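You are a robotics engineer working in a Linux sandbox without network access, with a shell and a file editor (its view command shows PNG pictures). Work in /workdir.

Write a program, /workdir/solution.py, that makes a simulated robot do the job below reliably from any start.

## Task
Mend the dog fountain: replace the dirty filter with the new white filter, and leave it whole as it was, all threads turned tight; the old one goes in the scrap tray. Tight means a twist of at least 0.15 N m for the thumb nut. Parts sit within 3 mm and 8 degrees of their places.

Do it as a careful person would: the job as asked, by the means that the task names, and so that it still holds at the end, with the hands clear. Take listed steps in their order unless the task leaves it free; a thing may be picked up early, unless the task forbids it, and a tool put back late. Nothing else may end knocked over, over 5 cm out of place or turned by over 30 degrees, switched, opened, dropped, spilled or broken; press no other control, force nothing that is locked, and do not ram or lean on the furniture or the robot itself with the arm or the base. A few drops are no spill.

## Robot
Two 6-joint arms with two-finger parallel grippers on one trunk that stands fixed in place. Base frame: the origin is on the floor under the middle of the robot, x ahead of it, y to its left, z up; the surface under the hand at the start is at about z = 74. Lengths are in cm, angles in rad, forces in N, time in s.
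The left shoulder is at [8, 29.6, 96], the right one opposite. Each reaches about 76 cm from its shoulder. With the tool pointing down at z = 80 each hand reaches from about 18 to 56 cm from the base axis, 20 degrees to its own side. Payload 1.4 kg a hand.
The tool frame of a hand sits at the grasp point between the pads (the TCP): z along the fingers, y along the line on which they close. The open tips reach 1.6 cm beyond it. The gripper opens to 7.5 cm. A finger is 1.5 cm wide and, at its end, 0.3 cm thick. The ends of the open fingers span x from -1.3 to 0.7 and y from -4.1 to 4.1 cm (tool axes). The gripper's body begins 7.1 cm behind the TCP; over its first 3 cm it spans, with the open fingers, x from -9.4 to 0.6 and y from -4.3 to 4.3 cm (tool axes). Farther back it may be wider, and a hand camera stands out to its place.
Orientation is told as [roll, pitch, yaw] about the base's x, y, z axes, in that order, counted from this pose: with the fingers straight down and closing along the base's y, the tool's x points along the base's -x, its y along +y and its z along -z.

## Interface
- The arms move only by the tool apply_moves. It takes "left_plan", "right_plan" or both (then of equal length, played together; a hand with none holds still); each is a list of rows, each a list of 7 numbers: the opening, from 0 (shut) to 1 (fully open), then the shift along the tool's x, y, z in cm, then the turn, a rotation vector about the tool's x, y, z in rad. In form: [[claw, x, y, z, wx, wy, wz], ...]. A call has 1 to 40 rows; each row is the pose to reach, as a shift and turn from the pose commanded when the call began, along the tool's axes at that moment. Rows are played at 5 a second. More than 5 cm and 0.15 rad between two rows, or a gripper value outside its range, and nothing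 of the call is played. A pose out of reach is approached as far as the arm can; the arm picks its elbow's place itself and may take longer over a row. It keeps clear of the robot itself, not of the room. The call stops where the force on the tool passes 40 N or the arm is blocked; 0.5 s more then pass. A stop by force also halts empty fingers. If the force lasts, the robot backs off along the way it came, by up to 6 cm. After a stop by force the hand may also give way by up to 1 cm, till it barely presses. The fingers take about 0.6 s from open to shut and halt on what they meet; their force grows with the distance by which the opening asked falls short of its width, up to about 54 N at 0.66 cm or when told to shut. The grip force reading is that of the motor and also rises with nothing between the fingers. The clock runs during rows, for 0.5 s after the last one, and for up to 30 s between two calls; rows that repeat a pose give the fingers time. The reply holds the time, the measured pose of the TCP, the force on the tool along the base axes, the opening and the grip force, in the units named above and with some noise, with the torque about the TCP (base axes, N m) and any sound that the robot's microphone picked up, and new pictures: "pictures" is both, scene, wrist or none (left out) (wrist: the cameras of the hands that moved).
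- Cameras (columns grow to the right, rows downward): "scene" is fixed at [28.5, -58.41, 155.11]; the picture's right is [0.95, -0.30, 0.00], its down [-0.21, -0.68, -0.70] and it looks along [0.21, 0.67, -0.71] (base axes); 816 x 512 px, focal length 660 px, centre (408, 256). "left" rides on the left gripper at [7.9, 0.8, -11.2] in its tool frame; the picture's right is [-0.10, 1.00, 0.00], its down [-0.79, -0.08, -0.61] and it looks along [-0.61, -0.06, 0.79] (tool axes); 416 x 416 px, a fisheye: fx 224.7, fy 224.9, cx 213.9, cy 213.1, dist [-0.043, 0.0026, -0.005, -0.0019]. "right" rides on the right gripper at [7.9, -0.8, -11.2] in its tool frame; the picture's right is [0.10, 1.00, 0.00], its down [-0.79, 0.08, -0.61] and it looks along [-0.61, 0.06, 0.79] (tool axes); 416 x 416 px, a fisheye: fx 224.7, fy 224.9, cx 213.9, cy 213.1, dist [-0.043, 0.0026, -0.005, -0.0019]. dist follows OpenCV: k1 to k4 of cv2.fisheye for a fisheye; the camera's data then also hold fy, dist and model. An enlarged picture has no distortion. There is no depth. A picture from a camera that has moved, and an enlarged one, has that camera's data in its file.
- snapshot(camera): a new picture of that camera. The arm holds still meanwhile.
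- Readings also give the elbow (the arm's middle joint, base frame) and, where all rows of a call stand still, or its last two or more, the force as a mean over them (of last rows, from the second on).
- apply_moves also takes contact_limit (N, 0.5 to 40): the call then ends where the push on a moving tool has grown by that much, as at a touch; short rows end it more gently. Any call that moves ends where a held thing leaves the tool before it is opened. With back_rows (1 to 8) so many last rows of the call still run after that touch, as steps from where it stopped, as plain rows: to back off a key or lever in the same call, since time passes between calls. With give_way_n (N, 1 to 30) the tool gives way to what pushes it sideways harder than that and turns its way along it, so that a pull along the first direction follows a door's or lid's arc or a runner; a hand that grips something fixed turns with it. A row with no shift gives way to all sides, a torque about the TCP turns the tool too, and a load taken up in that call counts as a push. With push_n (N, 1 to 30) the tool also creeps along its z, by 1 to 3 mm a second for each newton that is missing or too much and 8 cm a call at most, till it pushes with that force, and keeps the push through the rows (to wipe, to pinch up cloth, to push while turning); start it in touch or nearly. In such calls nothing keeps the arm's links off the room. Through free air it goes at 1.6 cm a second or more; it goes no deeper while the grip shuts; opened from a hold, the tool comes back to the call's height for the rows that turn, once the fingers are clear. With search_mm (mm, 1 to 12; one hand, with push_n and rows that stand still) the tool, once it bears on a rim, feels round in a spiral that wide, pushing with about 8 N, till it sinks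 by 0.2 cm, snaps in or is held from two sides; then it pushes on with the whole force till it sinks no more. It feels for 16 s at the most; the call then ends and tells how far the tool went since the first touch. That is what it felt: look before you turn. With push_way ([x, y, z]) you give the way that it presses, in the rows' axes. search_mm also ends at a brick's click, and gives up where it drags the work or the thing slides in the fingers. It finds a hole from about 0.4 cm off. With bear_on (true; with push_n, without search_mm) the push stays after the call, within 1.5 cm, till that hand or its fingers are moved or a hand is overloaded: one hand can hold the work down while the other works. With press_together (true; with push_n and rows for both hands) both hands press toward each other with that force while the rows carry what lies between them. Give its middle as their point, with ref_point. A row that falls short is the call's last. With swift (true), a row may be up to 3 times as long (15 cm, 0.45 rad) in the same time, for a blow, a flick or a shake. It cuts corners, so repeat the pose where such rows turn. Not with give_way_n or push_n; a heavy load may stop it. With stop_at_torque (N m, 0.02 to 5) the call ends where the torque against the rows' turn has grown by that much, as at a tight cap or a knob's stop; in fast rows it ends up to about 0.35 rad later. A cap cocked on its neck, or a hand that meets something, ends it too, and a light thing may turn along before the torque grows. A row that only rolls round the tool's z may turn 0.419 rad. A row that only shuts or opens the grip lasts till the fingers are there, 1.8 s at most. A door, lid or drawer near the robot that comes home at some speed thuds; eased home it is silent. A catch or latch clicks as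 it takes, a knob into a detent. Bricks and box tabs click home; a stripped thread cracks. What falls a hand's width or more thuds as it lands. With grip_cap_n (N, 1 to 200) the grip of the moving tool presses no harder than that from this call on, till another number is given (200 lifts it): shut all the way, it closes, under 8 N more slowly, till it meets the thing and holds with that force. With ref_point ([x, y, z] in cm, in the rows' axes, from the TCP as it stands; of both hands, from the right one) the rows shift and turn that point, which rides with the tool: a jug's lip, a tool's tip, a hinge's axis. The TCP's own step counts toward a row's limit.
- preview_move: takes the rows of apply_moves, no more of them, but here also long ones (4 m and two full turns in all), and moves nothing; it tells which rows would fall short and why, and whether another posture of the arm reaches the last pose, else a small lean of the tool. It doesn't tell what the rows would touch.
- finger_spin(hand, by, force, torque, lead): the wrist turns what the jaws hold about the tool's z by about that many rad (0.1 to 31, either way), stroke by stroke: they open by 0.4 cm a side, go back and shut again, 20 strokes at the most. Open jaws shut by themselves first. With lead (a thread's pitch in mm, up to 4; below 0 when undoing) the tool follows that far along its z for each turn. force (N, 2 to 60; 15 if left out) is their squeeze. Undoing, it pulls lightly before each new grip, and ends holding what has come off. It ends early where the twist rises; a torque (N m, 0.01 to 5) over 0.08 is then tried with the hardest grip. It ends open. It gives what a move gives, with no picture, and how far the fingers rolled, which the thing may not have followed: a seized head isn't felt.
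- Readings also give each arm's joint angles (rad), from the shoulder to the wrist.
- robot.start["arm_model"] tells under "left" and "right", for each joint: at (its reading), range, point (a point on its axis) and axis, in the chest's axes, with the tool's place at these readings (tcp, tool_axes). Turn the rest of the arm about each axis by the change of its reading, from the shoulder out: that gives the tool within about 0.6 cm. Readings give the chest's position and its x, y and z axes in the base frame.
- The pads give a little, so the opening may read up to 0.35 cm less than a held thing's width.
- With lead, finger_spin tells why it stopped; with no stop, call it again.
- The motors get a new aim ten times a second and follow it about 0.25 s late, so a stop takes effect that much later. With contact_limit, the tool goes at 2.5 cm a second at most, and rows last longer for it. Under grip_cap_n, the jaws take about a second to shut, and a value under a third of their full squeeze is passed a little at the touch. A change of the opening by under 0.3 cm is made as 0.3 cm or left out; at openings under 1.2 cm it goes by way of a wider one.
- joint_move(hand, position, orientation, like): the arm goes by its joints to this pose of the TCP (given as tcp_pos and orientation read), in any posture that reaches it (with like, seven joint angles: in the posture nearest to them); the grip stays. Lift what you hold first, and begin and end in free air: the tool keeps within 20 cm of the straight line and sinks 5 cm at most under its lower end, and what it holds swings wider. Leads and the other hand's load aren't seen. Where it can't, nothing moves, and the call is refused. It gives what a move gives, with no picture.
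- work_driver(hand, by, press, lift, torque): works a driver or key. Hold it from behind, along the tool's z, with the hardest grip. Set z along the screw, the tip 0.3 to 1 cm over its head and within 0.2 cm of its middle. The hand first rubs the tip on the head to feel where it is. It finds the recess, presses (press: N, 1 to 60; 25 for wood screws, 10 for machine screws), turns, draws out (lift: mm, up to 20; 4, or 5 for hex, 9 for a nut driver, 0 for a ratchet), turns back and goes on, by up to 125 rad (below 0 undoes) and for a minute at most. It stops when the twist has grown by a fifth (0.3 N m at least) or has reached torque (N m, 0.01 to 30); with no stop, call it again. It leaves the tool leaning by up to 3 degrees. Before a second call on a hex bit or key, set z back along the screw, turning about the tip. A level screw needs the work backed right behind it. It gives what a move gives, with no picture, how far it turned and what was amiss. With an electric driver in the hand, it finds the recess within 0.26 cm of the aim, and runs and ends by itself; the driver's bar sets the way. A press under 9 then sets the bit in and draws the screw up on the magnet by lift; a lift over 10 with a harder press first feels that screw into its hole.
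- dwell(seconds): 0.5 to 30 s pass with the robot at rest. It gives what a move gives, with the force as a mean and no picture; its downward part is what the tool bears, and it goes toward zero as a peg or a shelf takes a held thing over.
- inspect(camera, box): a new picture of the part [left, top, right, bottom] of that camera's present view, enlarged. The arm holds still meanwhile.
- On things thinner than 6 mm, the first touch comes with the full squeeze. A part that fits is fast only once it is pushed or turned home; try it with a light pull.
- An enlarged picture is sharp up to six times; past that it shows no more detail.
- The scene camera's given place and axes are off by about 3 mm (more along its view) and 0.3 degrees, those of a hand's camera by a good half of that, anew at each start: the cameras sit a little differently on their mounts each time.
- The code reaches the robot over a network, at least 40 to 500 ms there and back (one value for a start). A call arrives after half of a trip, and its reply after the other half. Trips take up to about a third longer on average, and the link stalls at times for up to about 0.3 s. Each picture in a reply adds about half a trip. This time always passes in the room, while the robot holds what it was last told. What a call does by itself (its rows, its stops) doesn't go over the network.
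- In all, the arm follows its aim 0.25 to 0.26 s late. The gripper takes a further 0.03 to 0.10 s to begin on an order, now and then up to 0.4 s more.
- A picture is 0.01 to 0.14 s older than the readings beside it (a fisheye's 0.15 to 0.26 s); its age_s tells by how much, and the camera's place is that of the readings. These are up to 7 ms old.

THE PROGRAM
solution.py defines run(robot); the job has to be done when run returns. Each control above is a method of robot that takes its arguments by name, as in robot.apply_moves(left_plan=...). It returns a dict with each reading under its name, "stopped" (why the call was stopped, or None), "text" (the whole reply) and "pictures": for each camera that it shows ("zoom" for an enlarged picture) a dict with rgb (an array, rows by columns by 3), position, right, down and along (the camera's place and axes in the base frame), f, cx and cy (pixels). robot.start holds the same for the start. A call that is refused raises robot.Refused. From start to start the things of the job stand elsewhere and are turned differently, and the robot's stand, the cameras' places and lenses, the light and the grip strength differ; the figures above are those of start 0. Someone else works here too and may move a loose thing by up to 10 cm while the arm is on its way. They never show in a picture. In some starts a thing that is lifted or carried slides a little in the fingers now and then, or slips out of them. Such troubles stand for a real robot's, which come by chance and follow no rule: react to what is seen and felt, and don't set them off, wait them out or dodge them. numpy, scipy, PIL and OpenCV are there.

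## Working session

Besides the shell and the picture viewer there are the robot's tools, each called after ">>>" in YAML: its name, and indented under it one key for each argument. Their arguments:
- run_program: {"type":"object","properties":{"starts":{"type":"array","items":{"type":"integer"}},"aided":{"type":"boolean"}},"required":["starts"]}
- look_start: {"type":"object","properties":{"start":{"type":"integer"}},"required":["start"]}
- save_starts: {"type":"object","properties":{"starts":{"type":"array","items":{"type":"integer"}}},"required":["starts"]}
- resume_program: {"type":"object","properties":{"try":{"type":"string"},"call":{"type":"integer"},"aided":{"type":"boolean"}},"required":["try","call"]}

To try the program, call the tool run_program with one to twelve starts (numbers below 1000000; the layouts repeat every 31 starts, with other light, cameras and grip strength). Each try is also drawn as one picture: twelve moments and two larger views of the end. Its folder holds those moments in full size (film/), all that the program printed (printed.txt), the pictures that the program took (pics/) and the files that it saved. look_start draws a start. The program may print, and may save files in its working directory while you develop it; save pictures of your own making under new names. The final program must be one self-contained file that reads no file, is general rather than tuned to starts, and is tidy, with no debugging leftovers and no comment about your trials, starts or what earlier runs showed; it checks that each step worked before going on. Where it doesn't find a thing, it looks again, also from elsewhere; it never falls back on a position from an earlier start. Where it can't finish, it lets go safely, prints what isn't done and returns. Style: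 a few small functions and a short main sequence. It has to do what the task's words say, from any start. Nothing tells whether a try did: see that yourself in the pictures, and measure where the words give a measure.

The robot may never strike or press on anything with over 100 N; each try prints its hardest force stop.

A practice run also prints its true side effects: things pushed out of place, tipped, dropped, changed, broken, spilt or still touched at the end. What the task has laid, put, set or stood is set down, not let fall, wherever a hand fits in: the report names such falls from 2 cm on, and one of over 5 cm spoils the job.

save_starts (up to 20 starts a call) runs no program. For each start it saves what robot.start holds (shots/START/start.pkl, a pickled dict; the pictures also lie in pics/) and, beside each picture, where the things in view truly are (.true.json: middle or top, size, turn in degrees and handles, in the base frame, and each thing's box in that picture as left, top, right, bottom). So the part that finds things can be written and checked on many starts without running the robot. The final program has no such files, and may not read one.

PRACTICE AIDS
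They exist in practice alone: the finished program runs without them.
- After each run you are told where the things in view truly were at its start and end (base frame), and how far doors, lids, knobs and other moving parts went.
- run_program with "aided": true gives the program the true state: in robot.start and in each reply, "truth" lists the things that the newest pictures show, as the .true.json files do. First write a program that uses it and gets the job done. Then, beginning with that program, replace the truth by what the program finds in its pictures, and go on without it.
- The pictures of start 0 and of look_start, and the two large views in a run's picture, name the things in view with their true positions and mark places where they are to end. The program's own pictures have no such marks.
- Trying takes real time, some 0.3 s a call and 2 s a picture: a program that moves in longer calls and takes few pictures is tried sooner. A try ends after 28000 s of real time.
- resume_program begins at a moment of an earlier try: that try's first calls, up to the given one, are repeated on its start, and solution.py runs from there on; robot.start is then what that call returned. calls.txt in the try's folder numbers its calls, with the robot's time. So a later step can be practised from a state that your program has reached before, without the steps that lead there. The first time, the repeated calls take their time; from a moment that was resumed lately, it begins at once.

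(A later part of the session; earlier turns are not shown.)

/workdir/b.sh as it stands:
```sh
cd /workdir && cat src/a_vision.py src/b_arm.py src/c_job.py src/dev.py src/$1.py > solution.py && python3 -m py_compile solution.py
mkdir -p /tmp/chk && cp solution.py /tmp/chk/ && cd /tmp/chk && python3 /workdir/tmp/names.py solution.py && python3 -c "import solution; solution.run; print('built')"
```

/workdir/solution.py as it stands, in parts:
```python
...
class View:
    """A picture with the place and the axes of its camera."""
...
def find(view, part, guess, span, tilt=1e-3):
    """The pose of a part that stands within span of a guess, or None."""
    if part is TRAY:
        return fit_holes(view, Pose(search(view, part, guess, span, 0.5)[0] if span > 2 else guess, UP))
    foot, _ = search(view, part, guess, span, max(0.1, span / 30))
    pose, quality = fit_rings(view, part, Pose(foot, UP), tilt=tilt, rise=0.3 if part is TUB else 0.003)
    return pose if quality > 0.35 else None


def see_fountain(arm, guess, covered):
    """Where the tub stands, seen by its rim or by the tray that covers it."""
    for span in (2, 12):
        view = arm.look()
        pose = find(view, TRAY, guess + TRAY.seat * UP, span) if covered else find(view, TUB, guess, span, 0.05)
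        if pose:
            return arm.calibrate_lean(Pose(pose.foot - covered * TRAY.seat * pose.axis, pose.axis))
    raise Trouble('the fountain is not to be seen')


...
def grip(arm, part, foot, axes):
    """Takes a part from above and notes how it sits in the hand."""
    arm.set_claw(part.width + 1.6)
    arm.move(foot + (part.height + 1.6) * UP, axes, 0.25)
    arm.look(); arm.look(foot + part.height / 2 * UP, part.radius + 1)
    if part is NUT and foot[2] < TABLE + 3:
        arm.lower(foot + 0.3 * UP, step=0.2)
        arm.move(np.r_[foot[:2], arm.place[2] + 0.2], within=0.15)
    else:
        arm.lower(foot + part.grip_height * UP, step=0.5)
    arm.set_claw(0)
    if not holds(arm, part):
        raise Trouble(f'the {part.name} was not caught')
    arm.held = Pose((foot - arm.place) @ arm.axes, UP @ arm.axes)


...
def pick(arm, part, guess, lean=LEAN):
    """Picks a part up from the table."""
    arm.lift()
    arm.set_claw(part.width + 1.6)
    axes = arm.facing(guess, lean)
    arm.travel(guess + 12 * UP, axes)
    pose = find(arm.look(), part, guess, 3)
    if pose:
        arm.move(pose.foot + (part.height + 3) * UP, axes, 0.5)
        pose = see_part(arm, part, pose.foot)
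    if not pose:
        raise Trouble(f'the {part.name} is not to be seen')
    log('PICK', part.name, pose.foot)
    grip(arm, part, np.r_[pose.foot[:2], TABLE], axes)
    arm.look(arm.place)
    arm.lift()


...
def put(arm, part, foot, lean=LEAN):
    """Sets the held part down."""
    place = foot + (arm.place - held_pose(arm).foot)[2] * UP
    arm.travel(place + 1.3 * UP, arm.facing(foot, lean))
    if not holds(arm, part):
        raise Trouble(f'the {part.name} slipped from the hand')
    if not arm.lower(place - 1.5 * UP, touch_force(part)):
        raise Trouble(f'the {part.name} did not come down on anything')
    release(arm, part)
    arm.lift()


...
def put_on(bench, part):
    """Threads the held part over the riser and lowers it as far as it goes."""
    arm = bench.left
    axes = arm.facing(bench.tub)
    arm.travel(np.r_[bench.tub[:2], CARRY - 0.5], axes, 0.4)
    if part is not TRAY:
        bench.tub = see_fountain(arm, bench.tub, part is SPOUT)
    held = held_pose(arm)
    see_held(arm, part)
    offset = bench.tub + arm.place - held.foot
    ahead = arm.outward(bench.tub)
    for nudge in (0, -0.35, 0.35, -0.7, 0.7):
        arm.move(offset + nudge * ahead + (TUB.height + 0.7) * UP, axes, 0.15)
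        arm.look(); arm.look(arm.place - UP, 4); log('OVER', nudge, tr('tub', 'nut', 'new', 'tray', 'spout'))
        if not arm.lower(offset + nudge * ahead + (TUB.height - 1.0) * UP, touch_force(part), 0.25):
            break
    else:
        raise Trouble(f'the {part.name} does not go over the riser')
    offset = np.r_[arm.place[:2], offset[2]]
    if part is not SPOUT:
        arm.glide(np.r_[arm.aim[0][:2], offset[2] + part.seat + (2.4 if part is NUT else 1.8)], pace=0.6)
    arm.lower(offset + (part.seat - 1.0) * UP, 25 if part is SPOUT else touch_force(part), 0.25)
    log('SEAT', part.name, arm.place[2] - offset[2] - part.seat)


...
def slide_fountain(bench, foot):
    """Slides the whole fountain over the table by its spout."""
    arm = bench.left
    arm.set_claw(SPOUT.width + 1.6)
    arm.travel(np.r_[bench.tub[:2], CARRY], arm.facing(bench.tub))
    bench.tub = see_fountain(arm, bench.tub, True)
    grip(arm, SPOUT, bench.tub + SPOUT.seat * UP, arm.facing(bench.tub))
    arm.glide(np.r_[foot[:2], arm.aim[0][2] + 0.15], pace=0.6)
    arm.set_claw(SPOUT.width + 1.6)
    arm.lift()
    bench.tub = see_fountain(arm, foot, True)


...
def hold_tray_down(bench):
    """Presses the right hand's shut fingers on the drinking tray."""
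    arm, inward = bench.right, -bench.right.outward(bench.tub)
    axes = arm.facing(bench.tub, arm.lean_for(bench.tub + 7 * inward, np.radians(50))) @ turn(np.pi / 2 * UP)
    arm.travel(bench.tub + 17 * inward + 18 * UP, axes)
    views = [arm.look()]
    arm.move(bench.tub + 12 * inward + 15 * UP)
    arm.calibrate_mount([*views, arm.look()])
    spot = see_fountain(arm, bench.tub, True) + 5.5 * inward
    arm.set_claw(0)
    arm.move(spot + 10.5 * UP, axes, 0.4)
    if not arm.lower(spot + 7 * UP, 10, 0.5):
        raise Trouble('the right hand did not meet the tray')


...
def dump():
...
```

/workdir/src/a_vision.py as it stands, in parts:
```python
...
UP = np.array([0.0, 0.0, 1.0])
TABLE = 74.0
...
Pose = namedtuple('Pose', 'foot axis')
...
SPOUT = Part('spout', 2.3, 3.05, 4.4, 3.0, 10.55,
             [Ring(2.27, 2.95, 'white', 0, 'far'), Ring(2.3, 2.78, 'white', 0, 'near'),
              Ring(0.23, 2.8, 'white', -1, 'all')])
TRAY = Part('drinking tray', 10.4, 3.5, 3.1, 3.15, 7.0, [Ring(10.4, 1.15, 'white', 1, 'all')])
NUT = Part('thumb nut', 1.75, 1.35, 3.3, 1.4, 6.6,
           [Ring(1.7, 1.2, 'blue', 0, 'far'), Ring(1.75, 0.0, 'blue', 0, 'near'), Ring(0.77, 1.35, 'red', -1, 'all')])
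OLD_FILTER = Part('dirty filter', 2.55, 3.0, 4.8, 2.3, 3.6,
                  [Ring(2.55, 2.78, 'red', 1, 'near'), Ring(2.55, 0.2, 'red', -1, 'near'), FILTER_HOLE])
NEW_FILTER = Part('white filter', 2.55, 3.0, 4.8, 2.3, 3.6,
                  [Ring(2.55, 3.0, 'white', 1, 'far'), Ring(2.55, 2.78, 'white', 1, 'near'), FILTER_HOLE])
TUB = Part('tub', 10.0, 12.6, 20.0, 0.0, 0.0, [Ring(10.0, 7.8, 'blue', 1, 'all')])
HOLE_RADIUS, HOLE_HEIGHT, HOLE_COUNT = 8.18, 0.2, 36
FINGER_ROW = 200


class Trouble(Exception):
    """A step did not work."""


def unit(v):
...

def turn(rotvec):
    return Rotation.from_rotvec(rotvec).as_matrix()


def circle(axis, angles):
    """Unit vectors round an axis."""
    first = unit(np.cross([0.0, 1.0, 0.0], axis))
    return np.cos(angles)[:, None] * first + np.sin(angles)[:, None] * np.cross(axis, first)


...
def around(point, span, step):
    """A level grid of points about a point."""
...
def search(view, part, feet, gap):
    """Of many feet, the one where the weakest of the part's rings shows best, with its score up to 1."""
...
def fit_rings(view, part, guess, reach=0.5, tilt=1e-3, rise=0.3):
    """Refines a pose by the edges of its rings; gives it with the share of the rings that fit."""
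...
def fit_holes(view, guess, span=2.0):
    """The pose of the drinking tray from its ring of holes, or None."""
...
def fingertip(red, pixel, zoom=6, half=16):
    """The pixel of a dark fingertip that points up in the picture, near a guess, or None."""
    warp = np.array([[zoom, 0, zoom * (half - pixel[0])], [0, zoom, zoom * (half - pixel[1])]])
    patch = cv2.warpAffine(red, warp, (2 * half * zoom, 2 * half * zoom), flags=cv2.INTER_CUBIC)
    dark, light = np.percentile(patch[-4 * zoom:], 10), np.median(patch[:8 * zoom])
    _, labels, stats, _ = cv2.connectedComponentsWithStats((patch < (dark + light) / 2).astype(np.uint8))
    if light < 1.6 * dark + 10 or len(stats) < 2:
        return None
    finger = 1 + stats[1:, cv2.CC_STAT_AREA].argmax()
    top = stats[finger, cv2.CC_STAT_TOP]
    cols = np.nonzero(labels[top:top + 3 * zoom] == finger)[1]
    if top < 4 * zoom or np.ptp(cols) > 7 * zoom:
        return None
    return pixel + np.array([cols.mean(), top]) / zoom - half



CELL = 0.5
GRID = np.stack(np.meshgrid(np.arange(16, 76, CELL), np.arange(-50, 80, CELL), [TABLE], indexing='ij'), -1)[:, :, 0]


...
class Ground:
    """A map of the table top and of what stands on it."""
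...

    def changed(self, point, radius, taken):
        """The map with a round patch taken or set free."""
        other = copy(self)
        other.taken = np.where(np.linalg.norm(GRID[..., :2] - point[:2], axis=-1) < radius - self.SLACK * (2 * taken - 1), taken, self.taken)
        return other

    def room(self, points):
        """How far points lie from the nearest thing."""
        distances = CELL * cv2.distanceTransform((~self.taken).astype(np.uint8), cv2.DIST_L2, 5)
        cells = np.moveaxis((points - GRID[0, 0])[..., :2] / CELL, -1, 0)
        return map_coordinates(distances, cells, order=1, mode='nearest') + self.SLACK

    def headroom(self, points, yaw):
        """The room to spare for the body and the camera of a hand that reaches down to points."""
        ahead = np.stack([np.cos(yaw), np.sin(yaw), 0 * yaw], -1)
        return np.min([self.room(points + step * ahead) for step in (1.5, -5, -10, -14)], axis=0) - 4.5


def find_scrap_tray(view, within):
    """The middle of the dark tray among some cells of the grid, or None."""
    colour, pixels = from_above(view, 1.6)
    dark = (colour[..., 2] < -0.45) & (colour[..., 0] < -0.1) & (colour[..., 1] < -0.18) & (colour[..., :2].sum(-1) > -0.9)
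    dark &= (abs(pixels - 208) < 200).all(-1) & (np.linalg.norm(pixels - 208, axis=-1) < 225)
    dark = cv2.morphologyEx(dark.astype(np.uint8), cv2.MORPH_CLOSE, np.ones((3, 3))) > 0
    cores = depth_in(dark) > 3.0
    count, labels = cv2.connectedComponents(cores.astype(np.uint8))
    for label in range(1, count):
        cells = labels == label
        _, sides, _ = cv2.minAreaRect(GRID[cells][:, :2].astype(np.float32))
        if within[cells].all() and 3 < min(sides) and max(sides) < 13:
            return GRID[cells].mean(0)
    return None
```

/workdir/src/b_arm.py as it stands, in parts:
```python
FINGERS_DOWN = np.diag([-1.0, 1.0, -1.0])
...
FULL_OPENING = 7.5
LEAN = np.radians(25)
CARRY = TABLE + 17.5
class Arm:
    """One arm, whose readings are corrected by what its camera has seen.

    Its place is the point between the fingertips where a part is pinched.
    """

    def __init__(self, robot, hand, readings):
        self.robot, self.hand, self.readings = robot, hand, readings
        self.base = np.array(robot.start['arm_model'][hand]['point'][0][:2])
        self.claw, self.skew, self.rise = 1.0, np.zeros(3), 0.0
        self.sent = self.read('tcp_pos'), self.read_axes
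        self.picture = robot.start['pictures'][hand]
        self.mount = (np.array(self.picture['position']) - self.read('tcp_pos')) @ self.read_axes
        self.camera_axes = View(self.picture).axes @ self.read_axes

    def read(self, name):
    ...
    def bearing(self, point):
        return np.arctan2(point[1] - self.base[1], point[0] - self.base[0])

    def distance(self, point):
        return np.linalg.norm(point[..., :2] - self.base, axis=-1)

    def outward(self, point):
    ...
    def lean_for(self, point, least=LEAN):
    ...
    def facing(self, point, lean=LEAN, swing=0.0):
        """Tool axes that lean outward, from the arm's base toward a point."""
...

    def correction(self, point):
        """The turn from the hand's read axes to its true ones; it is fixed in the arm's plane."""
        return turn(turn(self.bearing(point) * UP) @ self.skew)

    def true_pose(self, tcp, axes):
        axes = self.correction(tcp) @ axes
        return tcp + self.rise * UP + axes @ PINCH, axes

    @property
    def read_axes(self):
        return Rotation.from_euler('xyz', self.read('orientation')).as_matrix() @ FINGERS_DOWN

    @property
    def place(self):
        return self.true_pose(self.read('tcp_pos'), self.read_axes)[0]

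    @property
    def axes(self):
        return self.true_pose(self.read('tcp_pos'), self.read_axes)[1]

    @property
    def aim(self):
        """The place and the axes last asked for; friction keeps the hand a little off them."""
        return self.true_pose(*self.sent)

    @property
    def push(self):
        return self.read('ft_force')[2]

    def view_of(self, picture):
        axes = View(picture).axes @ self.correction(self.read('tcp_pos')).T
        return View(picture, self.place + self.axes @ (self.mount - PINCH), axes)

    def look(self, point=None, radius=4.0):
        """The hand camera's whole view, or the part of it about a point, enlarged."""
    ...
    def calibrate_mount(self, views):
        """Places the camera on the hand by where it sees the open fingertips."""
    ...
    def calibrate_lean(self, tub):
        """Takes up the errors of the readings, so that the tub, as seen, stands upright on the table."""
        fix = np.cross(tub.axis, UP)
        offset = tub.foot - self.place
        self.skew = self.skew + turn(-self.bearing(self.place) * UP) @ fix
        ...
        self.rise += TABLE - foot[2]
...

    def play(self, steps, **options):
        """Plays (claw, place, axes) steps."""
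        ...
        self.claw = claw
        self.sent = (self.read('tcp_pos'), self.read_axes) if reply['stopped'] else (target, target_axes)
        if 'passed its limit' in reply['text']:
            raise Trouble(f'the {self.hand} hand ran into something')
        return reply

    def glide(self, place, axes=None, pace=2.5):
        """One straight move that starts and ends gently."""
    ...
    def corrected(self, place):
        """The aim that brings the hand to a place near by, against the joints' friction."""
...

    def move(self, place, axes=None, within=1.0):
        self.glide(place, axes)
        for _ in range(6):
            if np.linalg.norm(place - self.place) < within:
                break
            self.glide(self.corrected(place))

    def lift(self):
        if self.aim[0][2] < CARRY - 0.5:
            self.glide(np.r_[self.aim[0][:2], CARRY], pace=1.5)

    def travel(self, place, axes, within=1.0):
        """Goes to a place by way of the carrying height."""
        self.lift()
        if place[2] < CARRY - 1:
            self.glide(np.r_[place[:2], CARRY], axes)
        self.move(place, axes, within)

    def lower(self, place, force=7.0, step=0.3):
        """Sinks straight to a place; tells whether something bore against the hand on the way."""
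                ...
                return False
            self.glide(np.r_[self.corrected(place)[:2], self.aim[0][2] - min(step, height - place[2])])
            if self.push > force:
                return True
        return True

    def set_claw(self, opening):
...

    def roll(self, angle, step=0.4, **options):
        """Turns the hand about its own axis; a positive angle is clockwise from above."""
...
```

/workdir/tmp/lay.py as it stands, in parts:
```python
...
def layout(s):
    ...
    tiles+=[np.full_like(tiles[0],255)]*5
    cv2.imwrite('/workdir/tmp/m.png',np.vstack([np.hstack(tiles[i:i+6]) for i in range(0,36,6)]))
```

```bash
cd /workdir && mkdir -p bak && cp -r src bak/src_1310 && python3 - <<'E'
s=open('src/a_vision.py').read()
s=s.replace('''class Trouble(Exception):
    """A step did not work."""
''','''class Trouble(Exception):
    """A step did not work."""
''')
s=s.replace('''    return pixel + np.array([cols.mean(), top]) / zoom - half



CELL = 0.5
GRID = np.stack(np.meshgrid(np.arange(16, 76, CELL), np.arange(-50, 80, CELL), [TABLE], indexing='ij'), -1)[:, :, 0]
''','''    return pixel + np.array([cols.mean(), top]) / zoom - half
''')
s=s.replace('''FINGER_ROW = 200
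''','''FINGER_ROW = 200
CELL = 0.5
GRID = np.stack(np.meshgrid(np.arange(16, 76, CELL), np.arange(-50, 80, CELL), [TABLE], indexing='ij'), -1)[:, :, 0]
''')
a=s.index('    def changed(self'); b=s.index('def find_scrap_tray')
s=s[:a]+'''    def changed(self, point, radius, taken):
        """The map with a round patch taken or set free."""
        other = copy(self)
        other.taken = np.where(apart(GRID, point) < radius + self.SLACK, taken, self.taken)
        return other

    def room(self, points):
        """How far points lie from the nearest thing."""
        distances = CELL * cv2.distanceTransform((~self.taken).astype(np.uint8), cv2.DIST_L2, 5)
        cells = np.moveaxis((points - GRID[0, 0])[..., :2] / CELL, -1, 0)
        return map_coordinates(distances, cells, order=1, mode='nearest') + self.SLACK

    def headroom(self, points, yaw):
        """The room to spare for the wrist and the camera, which hang behind a hand that reaches down to points."""
        back = -np.stack([np.cos(yaw), np.sin(yaw), 0 * yaw], -1)
        return np.min([self.room(points + step * back) for step in (9, 12, 15)], axis=0) - 4.5


'''+s[b:]
s=s.replace('''def turn(rotvec):''','''def apart(a, b):
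    """The level distance between points."""
    return np.linalg.norm(a[..., :2] - b[..., :2], axis=-1)


def turn(rotvec):''')
s=s.replace('''def circle(axis''','''def righting(axis):
    """The shortest turn that sets an axis upright, as a rotation vector."""
    return np.cross(axis, UP) / np.sinc(np.arccos(min(axis[2], 1.0)) / np.pi)


def circle(axis''')
open('src/a_vision.py','w').write(s)

s=open('src/b_arm.py').read()
s=s.replace('''        self.claw, self.skew, self.rise = 1.0, np.zeros(3), 0.0
        self.sent = self.read('tcp_pos'), self.read_axes
''','''        self.claw, self.skew, self.rise = 1.0, np.zeros(3), 0.0
        self.part = self.hold = None
        self.sent = self.read('tcp_pos'), self.read_axes
''')
s=s.replace('''    Its place is the point between the fingertips where a part is pinched.
''','''    Its place is the point between the fingertips where a part is pinched; its hold is the pose
    of that part in the hand.
''')
s=s.replace("return np.arctan2(point[1] - self.base[1], point[0] - self.base[0])","return np.arctan2(point[..., 1] - self.base[1], point[..., 0] - self.base[0])")
s=s.replace("return np.linalg.norm(point[..., :2] - self.base, axis=-1)","return apart(point, self.base)")
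s=s.replace('''    def correction(self''','''    def levelled(self, point, swing=0.0):
        """Tool axes, turned toward a point, with which the held part stands upright."""
        axes = self.facing(point, 0.0, swing)
        return turn(righting(axes @ self.hold.axis)) @ axes

    def correction(self''')
s=s.replace('''    def view_of(self''','''    @property
    def load(self):
        """Where the held part is."""
        return Pose(self.place + self.axes @ self.hold.foot, self.axes @ self.hold.axis)

    def note_load(self, part, pose):
        self.part, self.hold = part, Pose((pose.foot - self.place) @ self.axes, pose.axis @ self.axes)

    def holds(self, part):
        return abs(self.read('grip_width') - part.width) < 0.5

    def view_of(self''')
s=s.replace("fix = np.cross(tub.axis, UP)\n","fix = righting(tub.axis)\n")
s=s.replace('''        self.sent = (self.read('tcp_pos'), self.read_axes) if reply['stopped'] else (target, target_axes)
        if 'passed its limit' in reply['text']:
            raise Trouble(f'the {self.hand} hand ran into something')
''','''        fell_short = reply['stopped'] or 'out of reach' in reply['text']
        self.sent = (self.read('tcp_pos'), self.read_axes) if fell_short else (target, target_axes)
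        if 'passed its limit' in reply['text']:
            raise Trouble(f'the {self.hand} hand ran into something')
        if self.part and not self.holds(self.part):
            raise Trouble(f'the {self.part.name} slipped from the hand')
''')
s=s.replace('''    def move(self, place, axes=None, within=1.0):
        self.glide(place, axes)
        for _ in range(6):
            if np.linalg.norm(place - self.place) < within:
                break
            self.glide(self.corrected(place))

    def lift(self):
        if self.aim[0][2] < CARRY - 0.5:
            self.glide(np.r_[self.aim[0][:2], CARRY], pace=1.5)
''','''    def move(self, place, axes=None, within=1.0, pace=2.5):
        """Goes to a place in free air, and makes up for what it falls short."""
        axes = self.aim[1] if axes is None else axes
        self.glide(place, axes, pace)
        for _ in range(6):
            miss = np.linalg.norm(place - self.place)
            if miss < within:
                return
            if miss > 1.0:
                self.sent = self.read('tcp_pos'), self.sent[1]
            self.glide(self.corrected(place), axes)
        if miss > within + 1.5:
            raise Trouble(f'the {self.hand} hand does not get where it should')

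    def lift(self):
        if self.place[2] < CARRY - 1.5:
            self.move(np.r_[self.aim[0][:2], CARRY], within=1.5, pace=1.5)
''')
s=s.replace('''        if place[2] < CARRY - 1:
            self.glide(np.r_[place[:2], CARRY], axes)
''','''        if place[2] < CARRY - 1:
            self.move(np.r_[place[:2], CARRY], axes, 1.5)
''')
s=s.replace('''            self.glide(np.r_[self.corrected(place)[:2], self.aim[0][2] - min(step, height - place[2])])
            if self.push > force:
                return True
''','''            self.glide(np.r_[self.corrected(place)[:2], self.aim[0][2] - min(step, height - place[2])])
            stalled = height - self.place[2] < 0.6 * step
            if self.push > force + (0 if stalled else 4):
                return True
''')
s=s.replace("def lower(self, place, force=7.0, step=0.3):","def lower(self, place, force=6.5, step=0.25):")
a=s.index('    def roll(self')
s=s[:a]+'''    def roll(self, middle, angle, sink=0.0, step=0.4, **options):
        """Rolls the hand to an angle from a middle pose; a positive angle is clockwise from above."""
        place, axes = middle
        start = Rotation.from_matrix(axes.T @ self.aim[1]).as_rotvec()[2]
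        angles = np.linspace(start, angle, int(abs(angle - start) / step) + 2)
        return self.play([(self.claw, place - sink * UP, axes @ turn(a * UP)) for a in [*angles, angle]], **options)
'''
open('src/b_arm.py','w').write(s)
E
cat > src/c_job.py <<'E'


POSTS = [np.array([29.0, y, TABLE + 31]) for y in (26, 52, 0)]
RESTS = {'left': np.array([27.0, 36, TABLE + 26]), 'right': np.array([26.0, -36, TABLE + 26])}
SWINGS = np.radians([0, 15, -15, 30, -30, 45, -45, 60, -60])
STROKE, BEAR, WIDE, THREAD_RISE, TWIST = 3.5, 0.4, 6.5, 1.2, 0.3


class Bench:
    """The arms, and what is known of the things: spots holds the parts that are off the fountain."""

    def __init__(self, robot):
        readings = dict(robot.start)
        self.left, self.right = Arm(robot, 'left', readings), Arm(robot, 'right', readings)
        self.tub, self.ground, self.spots = None, None, {}

    @property
    def covered(self):
        return TRAY.name not in self.spots


def find(view, part, guess, span, tilt=1e-3, others=()):
    """The pose of a part that stands within span of a guess, or None."""
    feet = around(guess, span, max(0.1, span / 30))
    for other in others:
        feet = feet[(apart(feet, other) > 3) | (apart(feet, guess) < 1)]
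    if part is TRAY:
        return fit_holes(view, Pose(search(view, part, feet, 0.5)[0] if span > 2 else guess, UP))
    foot, _ = search(view, part, feet, max(0.1, span / 30))
    pose, quality = fit_rings(view, part, Pose(foot, UP), tilt=tilt)
    return pose if quality > 0.35 else None


def close_look(arm, part, foot):
    return arm.look() if part is TRAY else arm.look(foot + part.height / 2 * UP, part.radius + 2)


def look_from(arm, post):
    arm.lift()
    arm.set_claw(FULL_OPENING)
    arm.move(post, arm.facing(post, swing=-0.8 * arm.bearing(post)), 3)
    return arm.look()


def survey(bench):
    bench.ground = Ground([look_from(bench.left, post) for post in POSTS])


def rest(arm):
    arm.travel(RESTS[arm.hand], arm.facing(RESTS[arm.hand]), 3)


def tub_pose(bench, view, guess):
    """The pose of the tub, seen by its rim or by the tray that covers it, or None."""
    for span in (2, 12):
        if not bench.covered:
            pose = find(view, TUB, guess, span, 0.05)
        elif pose := find(view, TRAY, guess + TRAY.seat * UP, span):
            pose = Pose(pose.foot - TRAY.seat * pose.axis, pose.axis)
        if pose:
            return pose
    return None


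def see_fountain(bench, arm):
    """Where the fountain stands for this arm, whose readings are set right by it."""
    pose = tub_pose(bench, arm.look(), bench.tub)
    if not pose:
        raise Trouble('the fountain is not to be seen')
    return arm.calibrate_lean(pose)


def search_fountain(bench):
    """Looks for the fountain from afar."""
    part, height = (TRAY, TRAY.seat) if bench.covered else (TUB, 0.0)
    for post in POSTS:
        view = look_from(bench.left, post)
        foot, score = search(view, part, GRID[28:100:2, ::2].reshape(-1, 3) + height * UP, 1.5)
        if score > 0.6:
            bench.tub = foot - height * UP
            return view
    raise Trouble('the fountain is not to be seen')


def hover(bench):
    """Brings the left hand over the riser."""
    arm = bench.left
    for _ in range(4):
        guess = bench.tub
        axes = arm.levelled(guess) if arm.part else arm.facing(guess, arm.lean_for(guess))
        arm.travel(np.r_[guess[:2], CARRY], axes)
        try:
            bench.tub = see_fountain(bench, arm)
        except Trouble:
            if arm.part:
                raise
            search_fountain(bench)
            continue
        if apart(bench.tub, guess) < 1.5:
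            return
    raise Trouble('the fountain is not to be found')


def find_fountain(bench):
    arm = bench.left
    rest(bench.right)
    views = [search_fountain(bench)]
    arm.travel(np.r_[bench.tub[:2], CARRY + 1], arm.facing(bench.tub, arm.lean_for(bench.tub)))
    arm.calibrate_mount([*views, arm.look()])
    hover(bench)


def height_on_riser(bench, part):
    """How far above its seat a part is seen on the riser, or None."""
    seat = bench.tub + part.seat * UP
    view = close_look(bench.left, part, seat)
    feet = np.vstack([around(seat + rise * UP, 0.1, 0.1) for rise in np.arange(-0.5, 3.0, 0.1)])
    foot, score = search(view, part, feet, 0.12)
    return foot[2] - seat[2] if score > 0.4 else None


def search_table(bench, part):
    """Where the last survey shows a part."""
    free = bench.ground.edge > 2
    for name, spot in bench.spots.items():
        free &= (apart(GRID, spot) > 5) | (name == part.name)
    free &= apart(GRID, bench.tub) > TUB.radius + 1
    found = [search(view, part, GRID[free], 1.5 if part is TRAY else 0.5) for view in bench.ground.views]
    foot, score = max(found, key=lambda hit: hit[1])
    if score < 0.6:
        raise Trouble(f'the {part.name} is not to be seen')
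    return foot


def see_from_above(bench, arm, part):
    """Looks for a part round its last known spot."""
    guess = bench.spots[part.name]
    others = [spot for name, spot in bench.spots.items() if name != part.name]
    arm.travel(np.r_[guess[:2], CARRY], arm.facing(guess, arm.lean_for(guess)))
    view = arm.look()
    return find(view, part, guess, 4, others=others) or find(view, part, guess, 12, others=others)


def locate(bench, arm, part):
    """Finds a part on the table: round its last known spot, or else anywhere."""
    pose = see_from_above(bench, arm, part)
    if not pose:
        rest(bench.right)
        survey(bench)
        bench.spots[part.name] = search_table(bench, part)
        if arm is bench.right:
            rest(bench.left)
        pose = see_from_above(bench, arm, part)
    if not pose:
        raise Trouble(f'the {part.name} is not to be seen')
    bench.spots[part.name] = np.r_[pose.foot[:2], TABLE]
    return pose.foot


def best_swing(bench, arm, spot):
    """The turn of the hand that keeps its camera clear of what stands round a spot."""
    spare = bench.ground.headroom(spot, arm.bearing(spot) + SWINGS)
    return SWINGS[np.argmax(np.minimum(spare, 1.5) - abs(SWINGS))]


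def free_spot(bench, ground, part, arms):
    """A place on the table where a part has room and these arms can take it."""
    spare = [ground.room(GRID) - max(part.radius + 2, 6.5), ground.edge - part.radius - 1.5]
    for arm in arms:
        distance = arm.distance(GRID)
        spare += [ground.headroom(GRID, arm.bearing(GRID)), arm.reach(LEAN) - distance, distance - 25]
    spare = np.min(spare, axis=0)
    best = np.unravel_index(np.argmax(np.minimum(spare, 2.0) - 0.02 * apart(GRID, bench.tub)), spare.shape)
    log('SPOT', part.name, GRID[best], spare[best])
    if spare[best] < -1.5:
        raise Trouble(f'there is no room for the {part.name}')
    return GRID[best]


def parking_spot(bench, part):
    """A free spot for a part that leaves room for the others that are still to come off."""
    ground = bench.ground.changed(bench.tub, TRAY.radius, True)
    for each in (TRAY, OLD_FILTER, SPOUT, NUT):
        spot = bench.spots.get(each.name)
        if spot is None:
            spot = free_spot(bench, ground, each, [bench.left, bench.right][:1 + (each is OLD_FILTER)])
        if each is part:
            return spot
        ground = ground.changed(spot, each.radius, True)


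def open_for(arm, part):
    arm.set_claw(part.width + 1.6)


def grip(arm, part, foot, axes):
    """Takes a part from above and notes how it sits in the hand."""
    arm.move(foot + (part.height + 1.6) * UP, axes, 0.25)
    if part is NUT and foot[2] < TABLE + 3:
        arm.lower(foot + 0.3 * UP, step=0.2)
        arm.move(np.r_[foot[:2], arm.place[2] + 0.2], within=0.15)
    else:
        arm.lower(foot + part.grip_height * UP, step=0.5)
    arm.set_claw(0)
    if not arm.holds(part):
        open_for(arm, part)
        raise Trouble(f'the {part.name} was not caught')
    arm.note_load(part, Pose(foot, UP))


def release(arm):
    part, arm.part = arm.part, None
    arm.glide(arm.aim[0] + 0.2 * UP)
    open_for(arm, part)
    arm.lift()


def see_load(arm):
    """Sees how the held part really sits in the hand."""
    view = close_look(arm, arm.part, arm.load.foot)
    if arm.part is TRAY:
        pose = fit_holes(view, arm.load)
    else:
        pose, quality = fit_rings(view, arm.part, arm.load, tilt=0.05, rise=0.15)
        pose = pose if quality > 0.35 else None
    log('LOAD', arm.part.name, arm.load, pose, tr(arm.part.name))
    if pose:
        arm.note_load(arm.part, pose)


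def pick(bench, arm, part, goal):
    """Picks a part up from the table, with a lean that reaches the goal too."""
    arm.lift()
    open_for(arm, part)
    foot = locate(bench, arm, part)
    swing = best_swing(bench, arm, foot)
    axes = arm.facing(foot, max(arm.lean_for(foot), arm.lean_for(goal)), swing)
    arm.travel(foot + (part.height + 3.5) * UP, axes, 0.5)
    pose = find(close_look(arm, part, foot), part, foot, 1.5)
    if not pose:
        raise Trouble(f'the {part.name} is no longer where it was seen')
    log('PICK', part.name, foot, pose.foot, swing, tr(part.name))
    grip(arm, part, pose.foot, axes)
    arm.lift()


def touch_force(part):
    return 4.0 if part is TRAY else 6.5


def put(bench, arm, spot):
    """Sets the held part down on the table or in the scrap tray."""
    part = arm.part
    arm.travel(np.r_[spot[:2], CARRY], arm.levelled(spot, best_swing(bench, arm, spot)))
    see_load(arm)
    place = spot + arm.place - arm.load.foot
    arm.move(place + 1.5 * UP, within=0.5)
    if not arm.lower(place - 1.5 * UP, touch_force(part)):
        raise Trouble(f'the {part.name} did not come down on anything')
    bench.spots[part.name] = spot
    release(arm)


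def carry(bench, arm, part, spot):
    pick(bench, arm, part, spot)
    put(bench, arm, spot)


def slide_fountain(bench, foot):
    """Slides the whole fountain over the table by its spout."""
    arm = bench.left
    for _ in range(3):
        hover(bench)
        if apart(bench.tub, foot) < 1.0:
            return
        open_for(arm, SPOUT)
        lean = max(arm.lean_for(foot), arm.lean_for(bench.tub))
        grip(arm, SPOUT, bench.tub + SPOUT.seat * UP, arm.facing(bench.tub, lean))
        arm.glide(np.r_[foot[:2], arm.aim[0][2] + 0.15] + unit(foot - bench.tub), pace=0.6)
        bench.tub = np.r_[arm.load.foot[:2], TABLE]
        arm.glide(np.r_[arm.place[:2], arm.aim[0][2]])
        release(arm)
    raise Trouble('the fountain does not slide to its place')


def work_spot(bench, ground):
    """The nearest place where the left hand can stand upright over the fountain and the right one reaches it."""
    ground = ground.changed(bench.tub + 1.5 * bench.left.outward(bench.tub), TRAY.radius + 3.5, False)
    way = [ground.room(bench.tub + share * (GRID - bench.tub)) - TRAY.radius - 1.5 for share in (0.4, 0.7, 1.0)]
    reach = [bench.left.reach(0) - bench.left.distance(GRID), 73 - bench.right.distance(GRID)]
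    spare = np.min([*way, *reach, ground.edge - TRAY.radius], axis=0)
    best = np.unravel_index(np.argmax(np.minimum(spare, 0.5) - 0.1 * apart(GRID, bench.tub)), spare.shape)
    log('WORK', bench.tub, GRID[best], spare[best])
    return GRID[best], spare[best]


def bring_fountain_near(bench):
    survey(bench)
    white = bench.spots[NEW_FILTER.name] = search_table(bench, NEW_FILTER)
    spot, _ = work_spot(bench, bench.ground.changed(white, NEW_FILTER.radius + 2, False))
    if min(apart(bench.tub + share * (spot - bench.tub), white) for share in (0.3, 0.6, 1.0)) < TUB.radius + 7:
        ground = bench.ground.changed(spot, TRAY.radius + 2, True)
        carry(bench, bench.left, NEW_FILTER, free_spot(bench, ground, NEW_FILTER, [bench.left]))
    slide_fountain(bench, spot)


def hold_tray_down(bench):
    """Presses the right hand's shut fingers on the drinking tray."""
    arm, inward = bench.right, -bench.right.outward(bench.tub)
    axes = arm.facing(bench.tub, arm.lean_for(bench.tub + 7 * inward, np.radians(50))) @ turn(np.pi / 2 * UP)
    arm.set_claw(FULL_OPENING)
    arm.travel(bench.tub + 17 * inward + 18 * UP, axes)
    views = [arm.look()]
    arm.move(bench.tub + 12 * inward + 15 * UP)
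    arm.calibrate_mount([*views, arm.look()])
    spot = see_fountain(bench, arm) + 5.5 * inward
    arm.set_claw(0)
    arm.move(spot + 10.5 * UP, axes, 0.4)
    if not arm.lower(spot + 7 * UP, 10, 0.5):
        raise Trouble('the right hand did not meet the tray')


def let_tray_go(bench):
    arm = bench.right
    arm.move(arm.place + 6 * UP - 4 * arm.outward(bench.tub), within=3)
    rest(arm)


def straddle_nut(bench):
    """Brings the open left hand upright round the nut; gives that pose."""
    arm = bench.left
    arm.set_claw(WIDE)
    hover(bench)
    arm.move(bench.tub + 9.7 * UP)
    for _ in range(2):
        arm.move(bench.tub + 9.7 * UP, arm.facing(bench.tub, 0.0), 0.3)
        bench.tub = see_fountain(bench, arm)
    arm.move(bench.tub + 9.5 * UP, arm.facing(bench.tub, 0.0), 0.15)
    arm.set_claw(NUT.width + 1.1)
    arm.lower(bench.tub + 6.6 * UP)
    arm.move(np.r_[bench.tub[:2], arm.place[2] + 0.5], within=0.12)
    return arm.aim


def leave_nut(bench, middle):
    arm = bench.left
    arm.set_claw(WIDE)
    arm.roll(middle, 0.0)
    arm.move(bench.tub + 9.7 * UP)
    arm.move(bench.tub + 9.7 * UP, arm.facing(bench.tub))
    hover(bench)


def grip_nut(arm, middle, angle):
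    """Takes a new grip of the nut and bears down a little, so that the tub does not turn along."""
    arm.set_claw(WIDE)
    arm.roll(middle, angle)
    arm.set_claw(0)
    if not arm.holds(NUT):
        arm.set_claw(WIDE)
        raise Trouble('the thumb nut was not caught')
    arm.roll(middle, angle, BEAR)


def unscrew_nut(bench):
    arm, middle = bench.left, straddle_nut(bench)
    for _ in range(14):
        grip_nut(arm, middle, STROKE / 2)
        arm.roll(middle, -STROKE / 2, BEAR)
        arm.glide(middle[0])
    leave_nut(bench, middle)


def twist_home(arm, middle, idle):
    """Turns the nut on in small steps, pressing the tub to the table; tells whether it got tight."""
    grip_nut(arm, middle, -0.3)
    arm.lower(arm.place - UP, 15)
    pressed = arm.aim
    for angle in np.arange(1, 20) * 0.04:
        arm.roll(pressed, angle)
        if tight := arm.read('torque')[2] > idle + TWIST:
            break
    arm.glide(np.r_[arm.aim[0][:2], middle[0][2]])
    return tight


def tighten_nut(bench):
    arm, middle, idle = bench.left, straddle_nut(bench), []
    for _ in range(24):
        grip_nut(arm, middle, -STROKE / 2)
        stopped = arm.roll(middle, STROKE / 2, BEAR, step=0.2, stop_at_torque=0.12)['stopped']
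        idle.append(arm.read('torque')[2])
        arm.glide(middle[0])
        if stopped and twist_home(arm, middle, np.median(idle)):
            return leave_nut(bench, middle)
    leave_nut(bench, middle)
    raise Trouble('the thumb nut does not get tight')


def take_off(bench, part):
    """Frees a part and lifts it off the riser."""
    arm = bench.left
    if part is NUT:
        unscrew_nut(bench)
    open_for(arm, part)
    hover(bench)
    if part is SPOUT:
        hold_tray_down(bench)
        hover(bench)
    if part is not TRAY:
        log('HEIGHT', part.name, height_on_riser(bench, part), tr(part.name))
    grip(arm, part, bench.tub + (part.seat + THREAD_RISE * (part is NUT)) * UP, arm.facing(bench.tub))
    start = arm.place
    for _ in range(15):
        if arm.place[2] < start[2] + 1.3:
            arm.glide(arm.aim[0] + 0.3 * UP)
    tub = None if part is TRAY else tub_pose(bench, arm.look(), bench.tub)
    log('STAYED', tub)
    if arm.place[2] < start[2] + 1.3 or (tub and tub.foot[2] > TABLE + 0.7):
        arm.lower(start)
        release(arm)
        raise Trouble(f'the {part.name} does not come off')
    arm.move(np.r_[arm.aim[0][:2], CARRY], pace=0.8)
    if part is SPOUT:
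        let_tray_go(bench)


def put_on(bench):
    """Threads the held part over the riser and lowers it as far as it goes."""
    arm, part = bench.left, bench.left.part
    if part is TRAY:
        arm.travel(np.r_[bench.tub[:2], CARRY], arm.levelled(bench.tub))
    else:
        hover(bench)
    see_load(arm)
    axes, ahead = arm.levelled(bench.tub), arm.outward(bench.tub)
    place = bench.tub - axes @ arm.hold.foot
    for nudge in (0, -0.35, 0.35, -0.7, 0.7):
        arm.move(place + nudge * ahead + (TUB.height + 0.7) * UP, axes, 0.15)
        dev_look(arm, 'OVER %.2f' % nudge, part)
        if not arm.lower(place + nudge * ahead + (TUB.height - 1.0) * UP, touch_force(part)):
            break
    else:
        raise Trouble(f'the {part.name} does not go over the riser')
    place, seat = np.r_[arm.place[:2], place[2]], part.seat + THREAD_RISE * (part is NUT)
    if part is not SPOUT:
        arm.glide(np.r_[arm.aim[0][:2], place[2] + seat + 1.5], pace=0.6)
    arm.lower(place + (seat - 1.0) * UP, 25 if part is SPOUT else touch_force(part))
    log('SEAT', part.name, arm.place[2] - place[2] - seat)
    if arm.place[2] > place[2] + seat + 0.8:
        raise Trouble(f'the {part.name} sticks on the riser')
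    del bench.spots[part.name]
    release(arm)


def remove(bench, part):
    """Takes a part off the fountain and parks it on the table."""
    survey(bench)
    spot = parking_spot(bench, part)
    if part.name not in bench.spots:
        take_off(bench, part)
        bench.spots[part.name] = spot
        put(bench, bench.left, spot)


def find_scrap(bench):
    for view in bench.ground.views[::-1]:
        spot = find_scrap_tray(view, bench.ground.edge > 3)
        if spot is not None:
            return spot
    raise Trouble('the scrap tray is not to be seen')


def scrap_old_filter(bench):
    arm = bench.right
    survey(bench)
    rest(bench.left)
    spot = find_scrap(bench)
    pick(bench, arm, OLD_FILTER, spot)
    for _ in range(2):
        post = np.r_[spot[:2], CARRY + 1] + 2 * arm.outward(spot)
        arm.travel(post, arm.facing(post, arm.lean_for(post)), 2)
        seen = find_scrap_tray(arm.look(), apart(GRID, spot) < 18)
        log('SCRAP', spot, seen, TRUTH.get('scrap'))
        if seen is None:
            raise Trouble('the scrap tray is not to be seen')
        spot = seen
    put(bench, arm, spot + 0.4 * UP)
    log('SCRAPPED', see_from_above(bench, arm, OLD_FILTER), tr('old'))
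    rest(arm)


def bring_within_reach(bench, part):
    """Moves a part that is too far off for the left hand, with the hand that is nearer to it."""
    spot = bench.spots[part.name]
    if bench.left.lean_for(spot) > LEAN + 0.15:
        arm = min(bench.left, bench.right, key=lambda arm: arm.distance(spot))
        rest(bench.left)
        carry(bench, arm, part, free_spot(bench, bench.ground, part, [bench.left, arm]))
        rest(arm)


def fit(bench, part):
    """Puts a part from the table on the fountain."""
    if part.name in bench.spots:
        survey(bench)
        bring_within_reach(bench, part)
        hover(bench)
        pick(bench, bench.left, part, bench.tub)
        put_on(bench)
    if part is NUT:
        tighten_nut(bench)
    hover(bench)
    if part is not TRAY:
        log('HEIGHT', part.name, height_on_riser(bench, part), tr(part.name))


def let_go(bench):
    """Sets down what the hands hold, and lifts them clear."""
    for arm in (bench.right, bench.left):
        if arm.part and not arm.holds(arm.part):
            arm.part = None
        if arm.part and arm.part.name in bench.spots:
            put(bench, arm, bench.spots[arm.part.name])
        elif arm.part:
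            arm.lower(bench.tub + arm.part.seat * UP)
            release(arm)
        if arm is bench.right and apart(arm.place, RESTS['right']) > 5:
            rest(arm)
        arm.lift()


def attempt(bench, step, *arguments):
    """Does a step, and begins it anew if it goes wrong."""
    for tries_left in (2, 1, 0):
        try:
            return step(bench, *arguments)
        except Trouble as trouble:
            log('TROUBLE', trouble)
            if not tries_left:
                raise
            let_go(bench)


def go(robot):
    bench = Bench(robot)
    attempt(bench, find_fountain)
    home = bench.tub
    attempt(bench, bring_fountain_near)
    for part in (SPOUT, TRAY, NUT, OLD_FILTER):
        attempt(bench, remove, part)
    attempt(bench, scrap_old_filter)
    for part in (NEW_FILTER, NUT, TRAY, SPOUT):
        attempt(bench, fit, part)
    attempt(bench, slide_fountain, home)
    rest(bench.left)
E
cat > src/dev.py <<'E'

# ---------------- development harness ----------------
import builtins, pickle, sys, traceback
np.set_printoptions(precision=2,suppress=True,linewidth=220)
_log=open('log.txt','w')
def log(*a): builtins.print(*a,file=_log,flush=True)
def print(*a): builtins.print(*a); log('PRINT',*a)
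TRUTH={}
_n=[0]
_SHORT={'fountain tub':'tub','white filter':'new','dirty filter':'old','thumb nut':'nut','steel drinking tray':'tray','drinking tray':'tray','fountain spout':'spout'}
def tr(*names):
    names=[_SHORT.get(n,n) for n in names]
    return ' | '.join('%s %s z%.1f y%d t%d'%(n,TRUTH[n]['centre'][:2],TRUTH[n]['foot_top_z'][0],TRUTH[n]['yaw'],TRUTH[n]['tilt']) for n in names if n in TRUTH)
def note_truth(r):
    for t in r.get('truth') or []: TRUTH[_SHORT.get(t['name'],t['name'])]=t
_call=Arm.call
def _logged(self,control,**k):
    r=_call(self,control,**k); _n[0]+=1; note_truth(r)
    f=sys._getframe(1); st=[]
    while f and f.f_code.co_name!='run' and len(st)<9: st.append(f.f_code.co_name); f=f.f_back
    st=[s for s in st[::-1] if s not in ('play','glide','<listcomp>','<lambda>','go','attempt')]
    if control not in ('snapshot','inspect','dwell'):
        extra=[l for l in r['text'].split('\n') if not l.startswith(('time','left_','right_','chest','stops so far','stopped in','left joints allow','right joints allow'))]
        e=np.degrees(Rotation.from_matrix(self.axes@FINGERS_DOWN).as_euler('xyz')).round(1)
        log('  #%d t%.0f'%(_n[0],r['time']),self.hand[0],'/'.join(st[-3:]),self.place,e,'F',self.read('ft_force'),'Tz',self.read('torque')[2],'w',self.read('grip_width'),(r['stopped'] or '')[:150],extra or '')
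        if 'reach' in r['text']: log('   JOINTS',self.read('joint angles'),[l for l in r['text'].split('\n') if 'allow' in l])
    return r
Arm.call=_logged
VIEWS=[]
_look=Arm.look
def _look2(self,*a,**k):
    v=_look(self,*a,**k); v.n=_n[0]; v.hand=(self.hand,self.place,self.axes); v.truth=dict(TRUTH)
    v.load=(self.part.name,tuple(self.load)) if self.part else None
    v.where=[sys._getframe(i).f_code.co_name for i in (1,2,3)]
    VIEWS.append(dict({k:x for k,x in v.__dict__.items() if k!='shades'},rgb=v.rgb.astype(np.uint8))); return v
Arm.look=_look2
def dev_look(arm,tag,part):
    if TRUTH:
        arm.look(); n=_SHORT.get(part.name,part.name)
        if n in TRUTH and 'tub' in TRUTH:
            d=tz(n)-tz('tub'); u=arm.outward(arm.place); log(tag,n,'out %.2f side %.2f z %.2f tilt %d'%(d@u,np.cross(u,d)[2],d[2],TRUTH[n]['tilt']))
    else: log(tag)
_see=see_fountain
def see_fountain(bench,arm):
    p=_see(bench,arm); log('FOUNTAIN',arm.hand,p,np.degrees(arm.skew),'%.2f'%arm.rise,tr('tub')); return p
def tz(n): t=TRUTH[n]; return np.array([*t['centre'][:2],t['foot_top_z'][0]])
def run(robot):
    note_truth(robot.start)
    try: go(robot)
    except Exception: print(traceback.format_exc()[-600:])
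    finally: pickle.dump(VIEWS,open('views.pkl','wb'))
E
: > src/none.py; sh b.sh none; python3 tmp/names.py solution.py -v
```

```text
built
unused local headroom back
unused local roll place
unused local search_table free
unused ['run']
```

```bash
cd /workdir/tmp && cat > plan.py <<'E'
import sys,os; sys.path.insert(0,'/tmp/chk'); os.chdir('/tmp/chk')
import solution as S, pickle, numpy as np, cv2
sys.path.insert(0,'/workdir/tmp')
from lay import layout
from solution import *
S.log=lambda *a: out.append(' '.join(str(np.round(x,1)) if not isinstance(x,str) else x[:6] for x in a))
class R: pass
rows=[]
for s in (1,5,7,14,17,21,22,27,29):
    out=[]
    V=[]
    for v in pickle.load(open('/workdir/runs/023_start%d/views.pkl'%s,'rb'))[-3:]:
        w=View.__new__(View); w.__dict__.update(v); w.rgb=w.rgb.astype(np.float32); V.append(w)
    r=R(); r.start=pickle.load(open('/workdir/shots/%d/start.pkl'%s,'rb')); b=Bench(r); T=layout(s)
    b.tub=np.r_[T['fountain tub']['centre'][:2],74.]; b.ground=Ground(V); home=b.tub
    white=b.spots[NEW_FILTER.name]=search_table(b,NEW_FILTER)
    spot,_=work_spot(b,b.ground.changed(white,NEW_FILTER.radius+2,False))
    gap=min(apart(b.tub+k*(spot-b.tub),white) for k in (.3,.6,1)); out.append('gap %.1f'%gap)
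    b.ground=b.ground.changed(b.tub+1.5*b.left.outward(b.tub),13.9,False).changed(spot,10.4,True); b.tub=spot
    im=cv2.resize(np.dstack([b.ground.taken*255,np.clip(b.ground.edge*15,0,120),0*b.ground.edge]).astype(np.uint8),None,fx=2,fy=2,interpolation=0)
    P=lambda p:(int((p[1]+50)*4),int((p[0]-16)*4))
    cv2.circle(im,P(home),40,(255,255,255),1)
    for part in (SPOUT,TRAY,NUT,OLD_FILTER):
        try: p=b.spots[part.name]=parking_spot(b,part); cv2.circle(im,P(p),int(part.radius*4),(0,255,255) if part is OLD_FILTER else (0,0,255),2)
        except Trouble as e: out.append(str(e))
    print(s,out[0],out[1],'|',' '.join(o[5:] for o in out[2:5]),out[-2:])
    rows.append(im[::-1,::-1])
cv2.imwrite('/workdir/tmp/m.png',np.vstack([np.hstack(rows[i:i+3]) for i in (0,3,6)]))
E
python3 plan.py
```

```text
1 WORK [52.5 17.8 74. ] [47.5 19.5 74. ] 0.5 gap 24.0 | drinki [57.5 42.5 74. ] 2.1 dirty  [37.5  3.5 74. ] 2.1 spout [37.5 35.5 74. ] 2.1 ['SPOT thumb  [ 36.5 -12.   74. ] 2.1', 'SPOT dirty  [37.5  3.5 74. ] 2.1']Traceback (most recent call last):
  File "/workdir/tmp/plan.py", line 26, in <module>
    print(s,out[0],out[1],'|',' '.join(o[5:] for o in out[2:5]),out[-2:])
    ~~~~~^^^^^^^^^^^^^^^^^^^^^^^^^^^^^^^^^^^^^^^^^^^^^^^^^^^^^^^^^^^^^^^^
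  File "/tmp/chk/solution.py", line 1118, in print
    def print(*a): builtins.print(*a); log('PRINT',*a)
                                       ~~~^^^^^^^^^^^^
  File "/workdir/tmp/plan.py", line 6, in <lambda>
    S.log=lambda *a: out.append(' '.join(str(np.round(x,1)) if not isinstance(x,str) else x[:6] for x in a))
                                ~~~~~~~~^^^^^^^^^^^^^^^^^^^^^^^^^^^^^^^^^^^^^^^^^^^^^^^^^^^^^^^^^^^^^^^^^^^
  File "/workdir/tmp/plan.py", line 6, in <genexpr>
    S.log=lambda *a: out.append(' '.join(str(np.round(x,1)) if not isinstance(x,str) else x[:6] for x in a))
                                             ~~~~~~~~^^^^^
    return _wrapfunc(a, 'round', decimals=decimals, out=out)
    return _wrapit(obj, method, *args, **kwds)
    result = getattr(arr, method)(*args, **kwds)
numpy._core._exceptions._UFuncNoLoopError: ufunc 'multiply' did not contain a loop with signature matching types (dtype('<U35'), dtype('float64')) -> None
```

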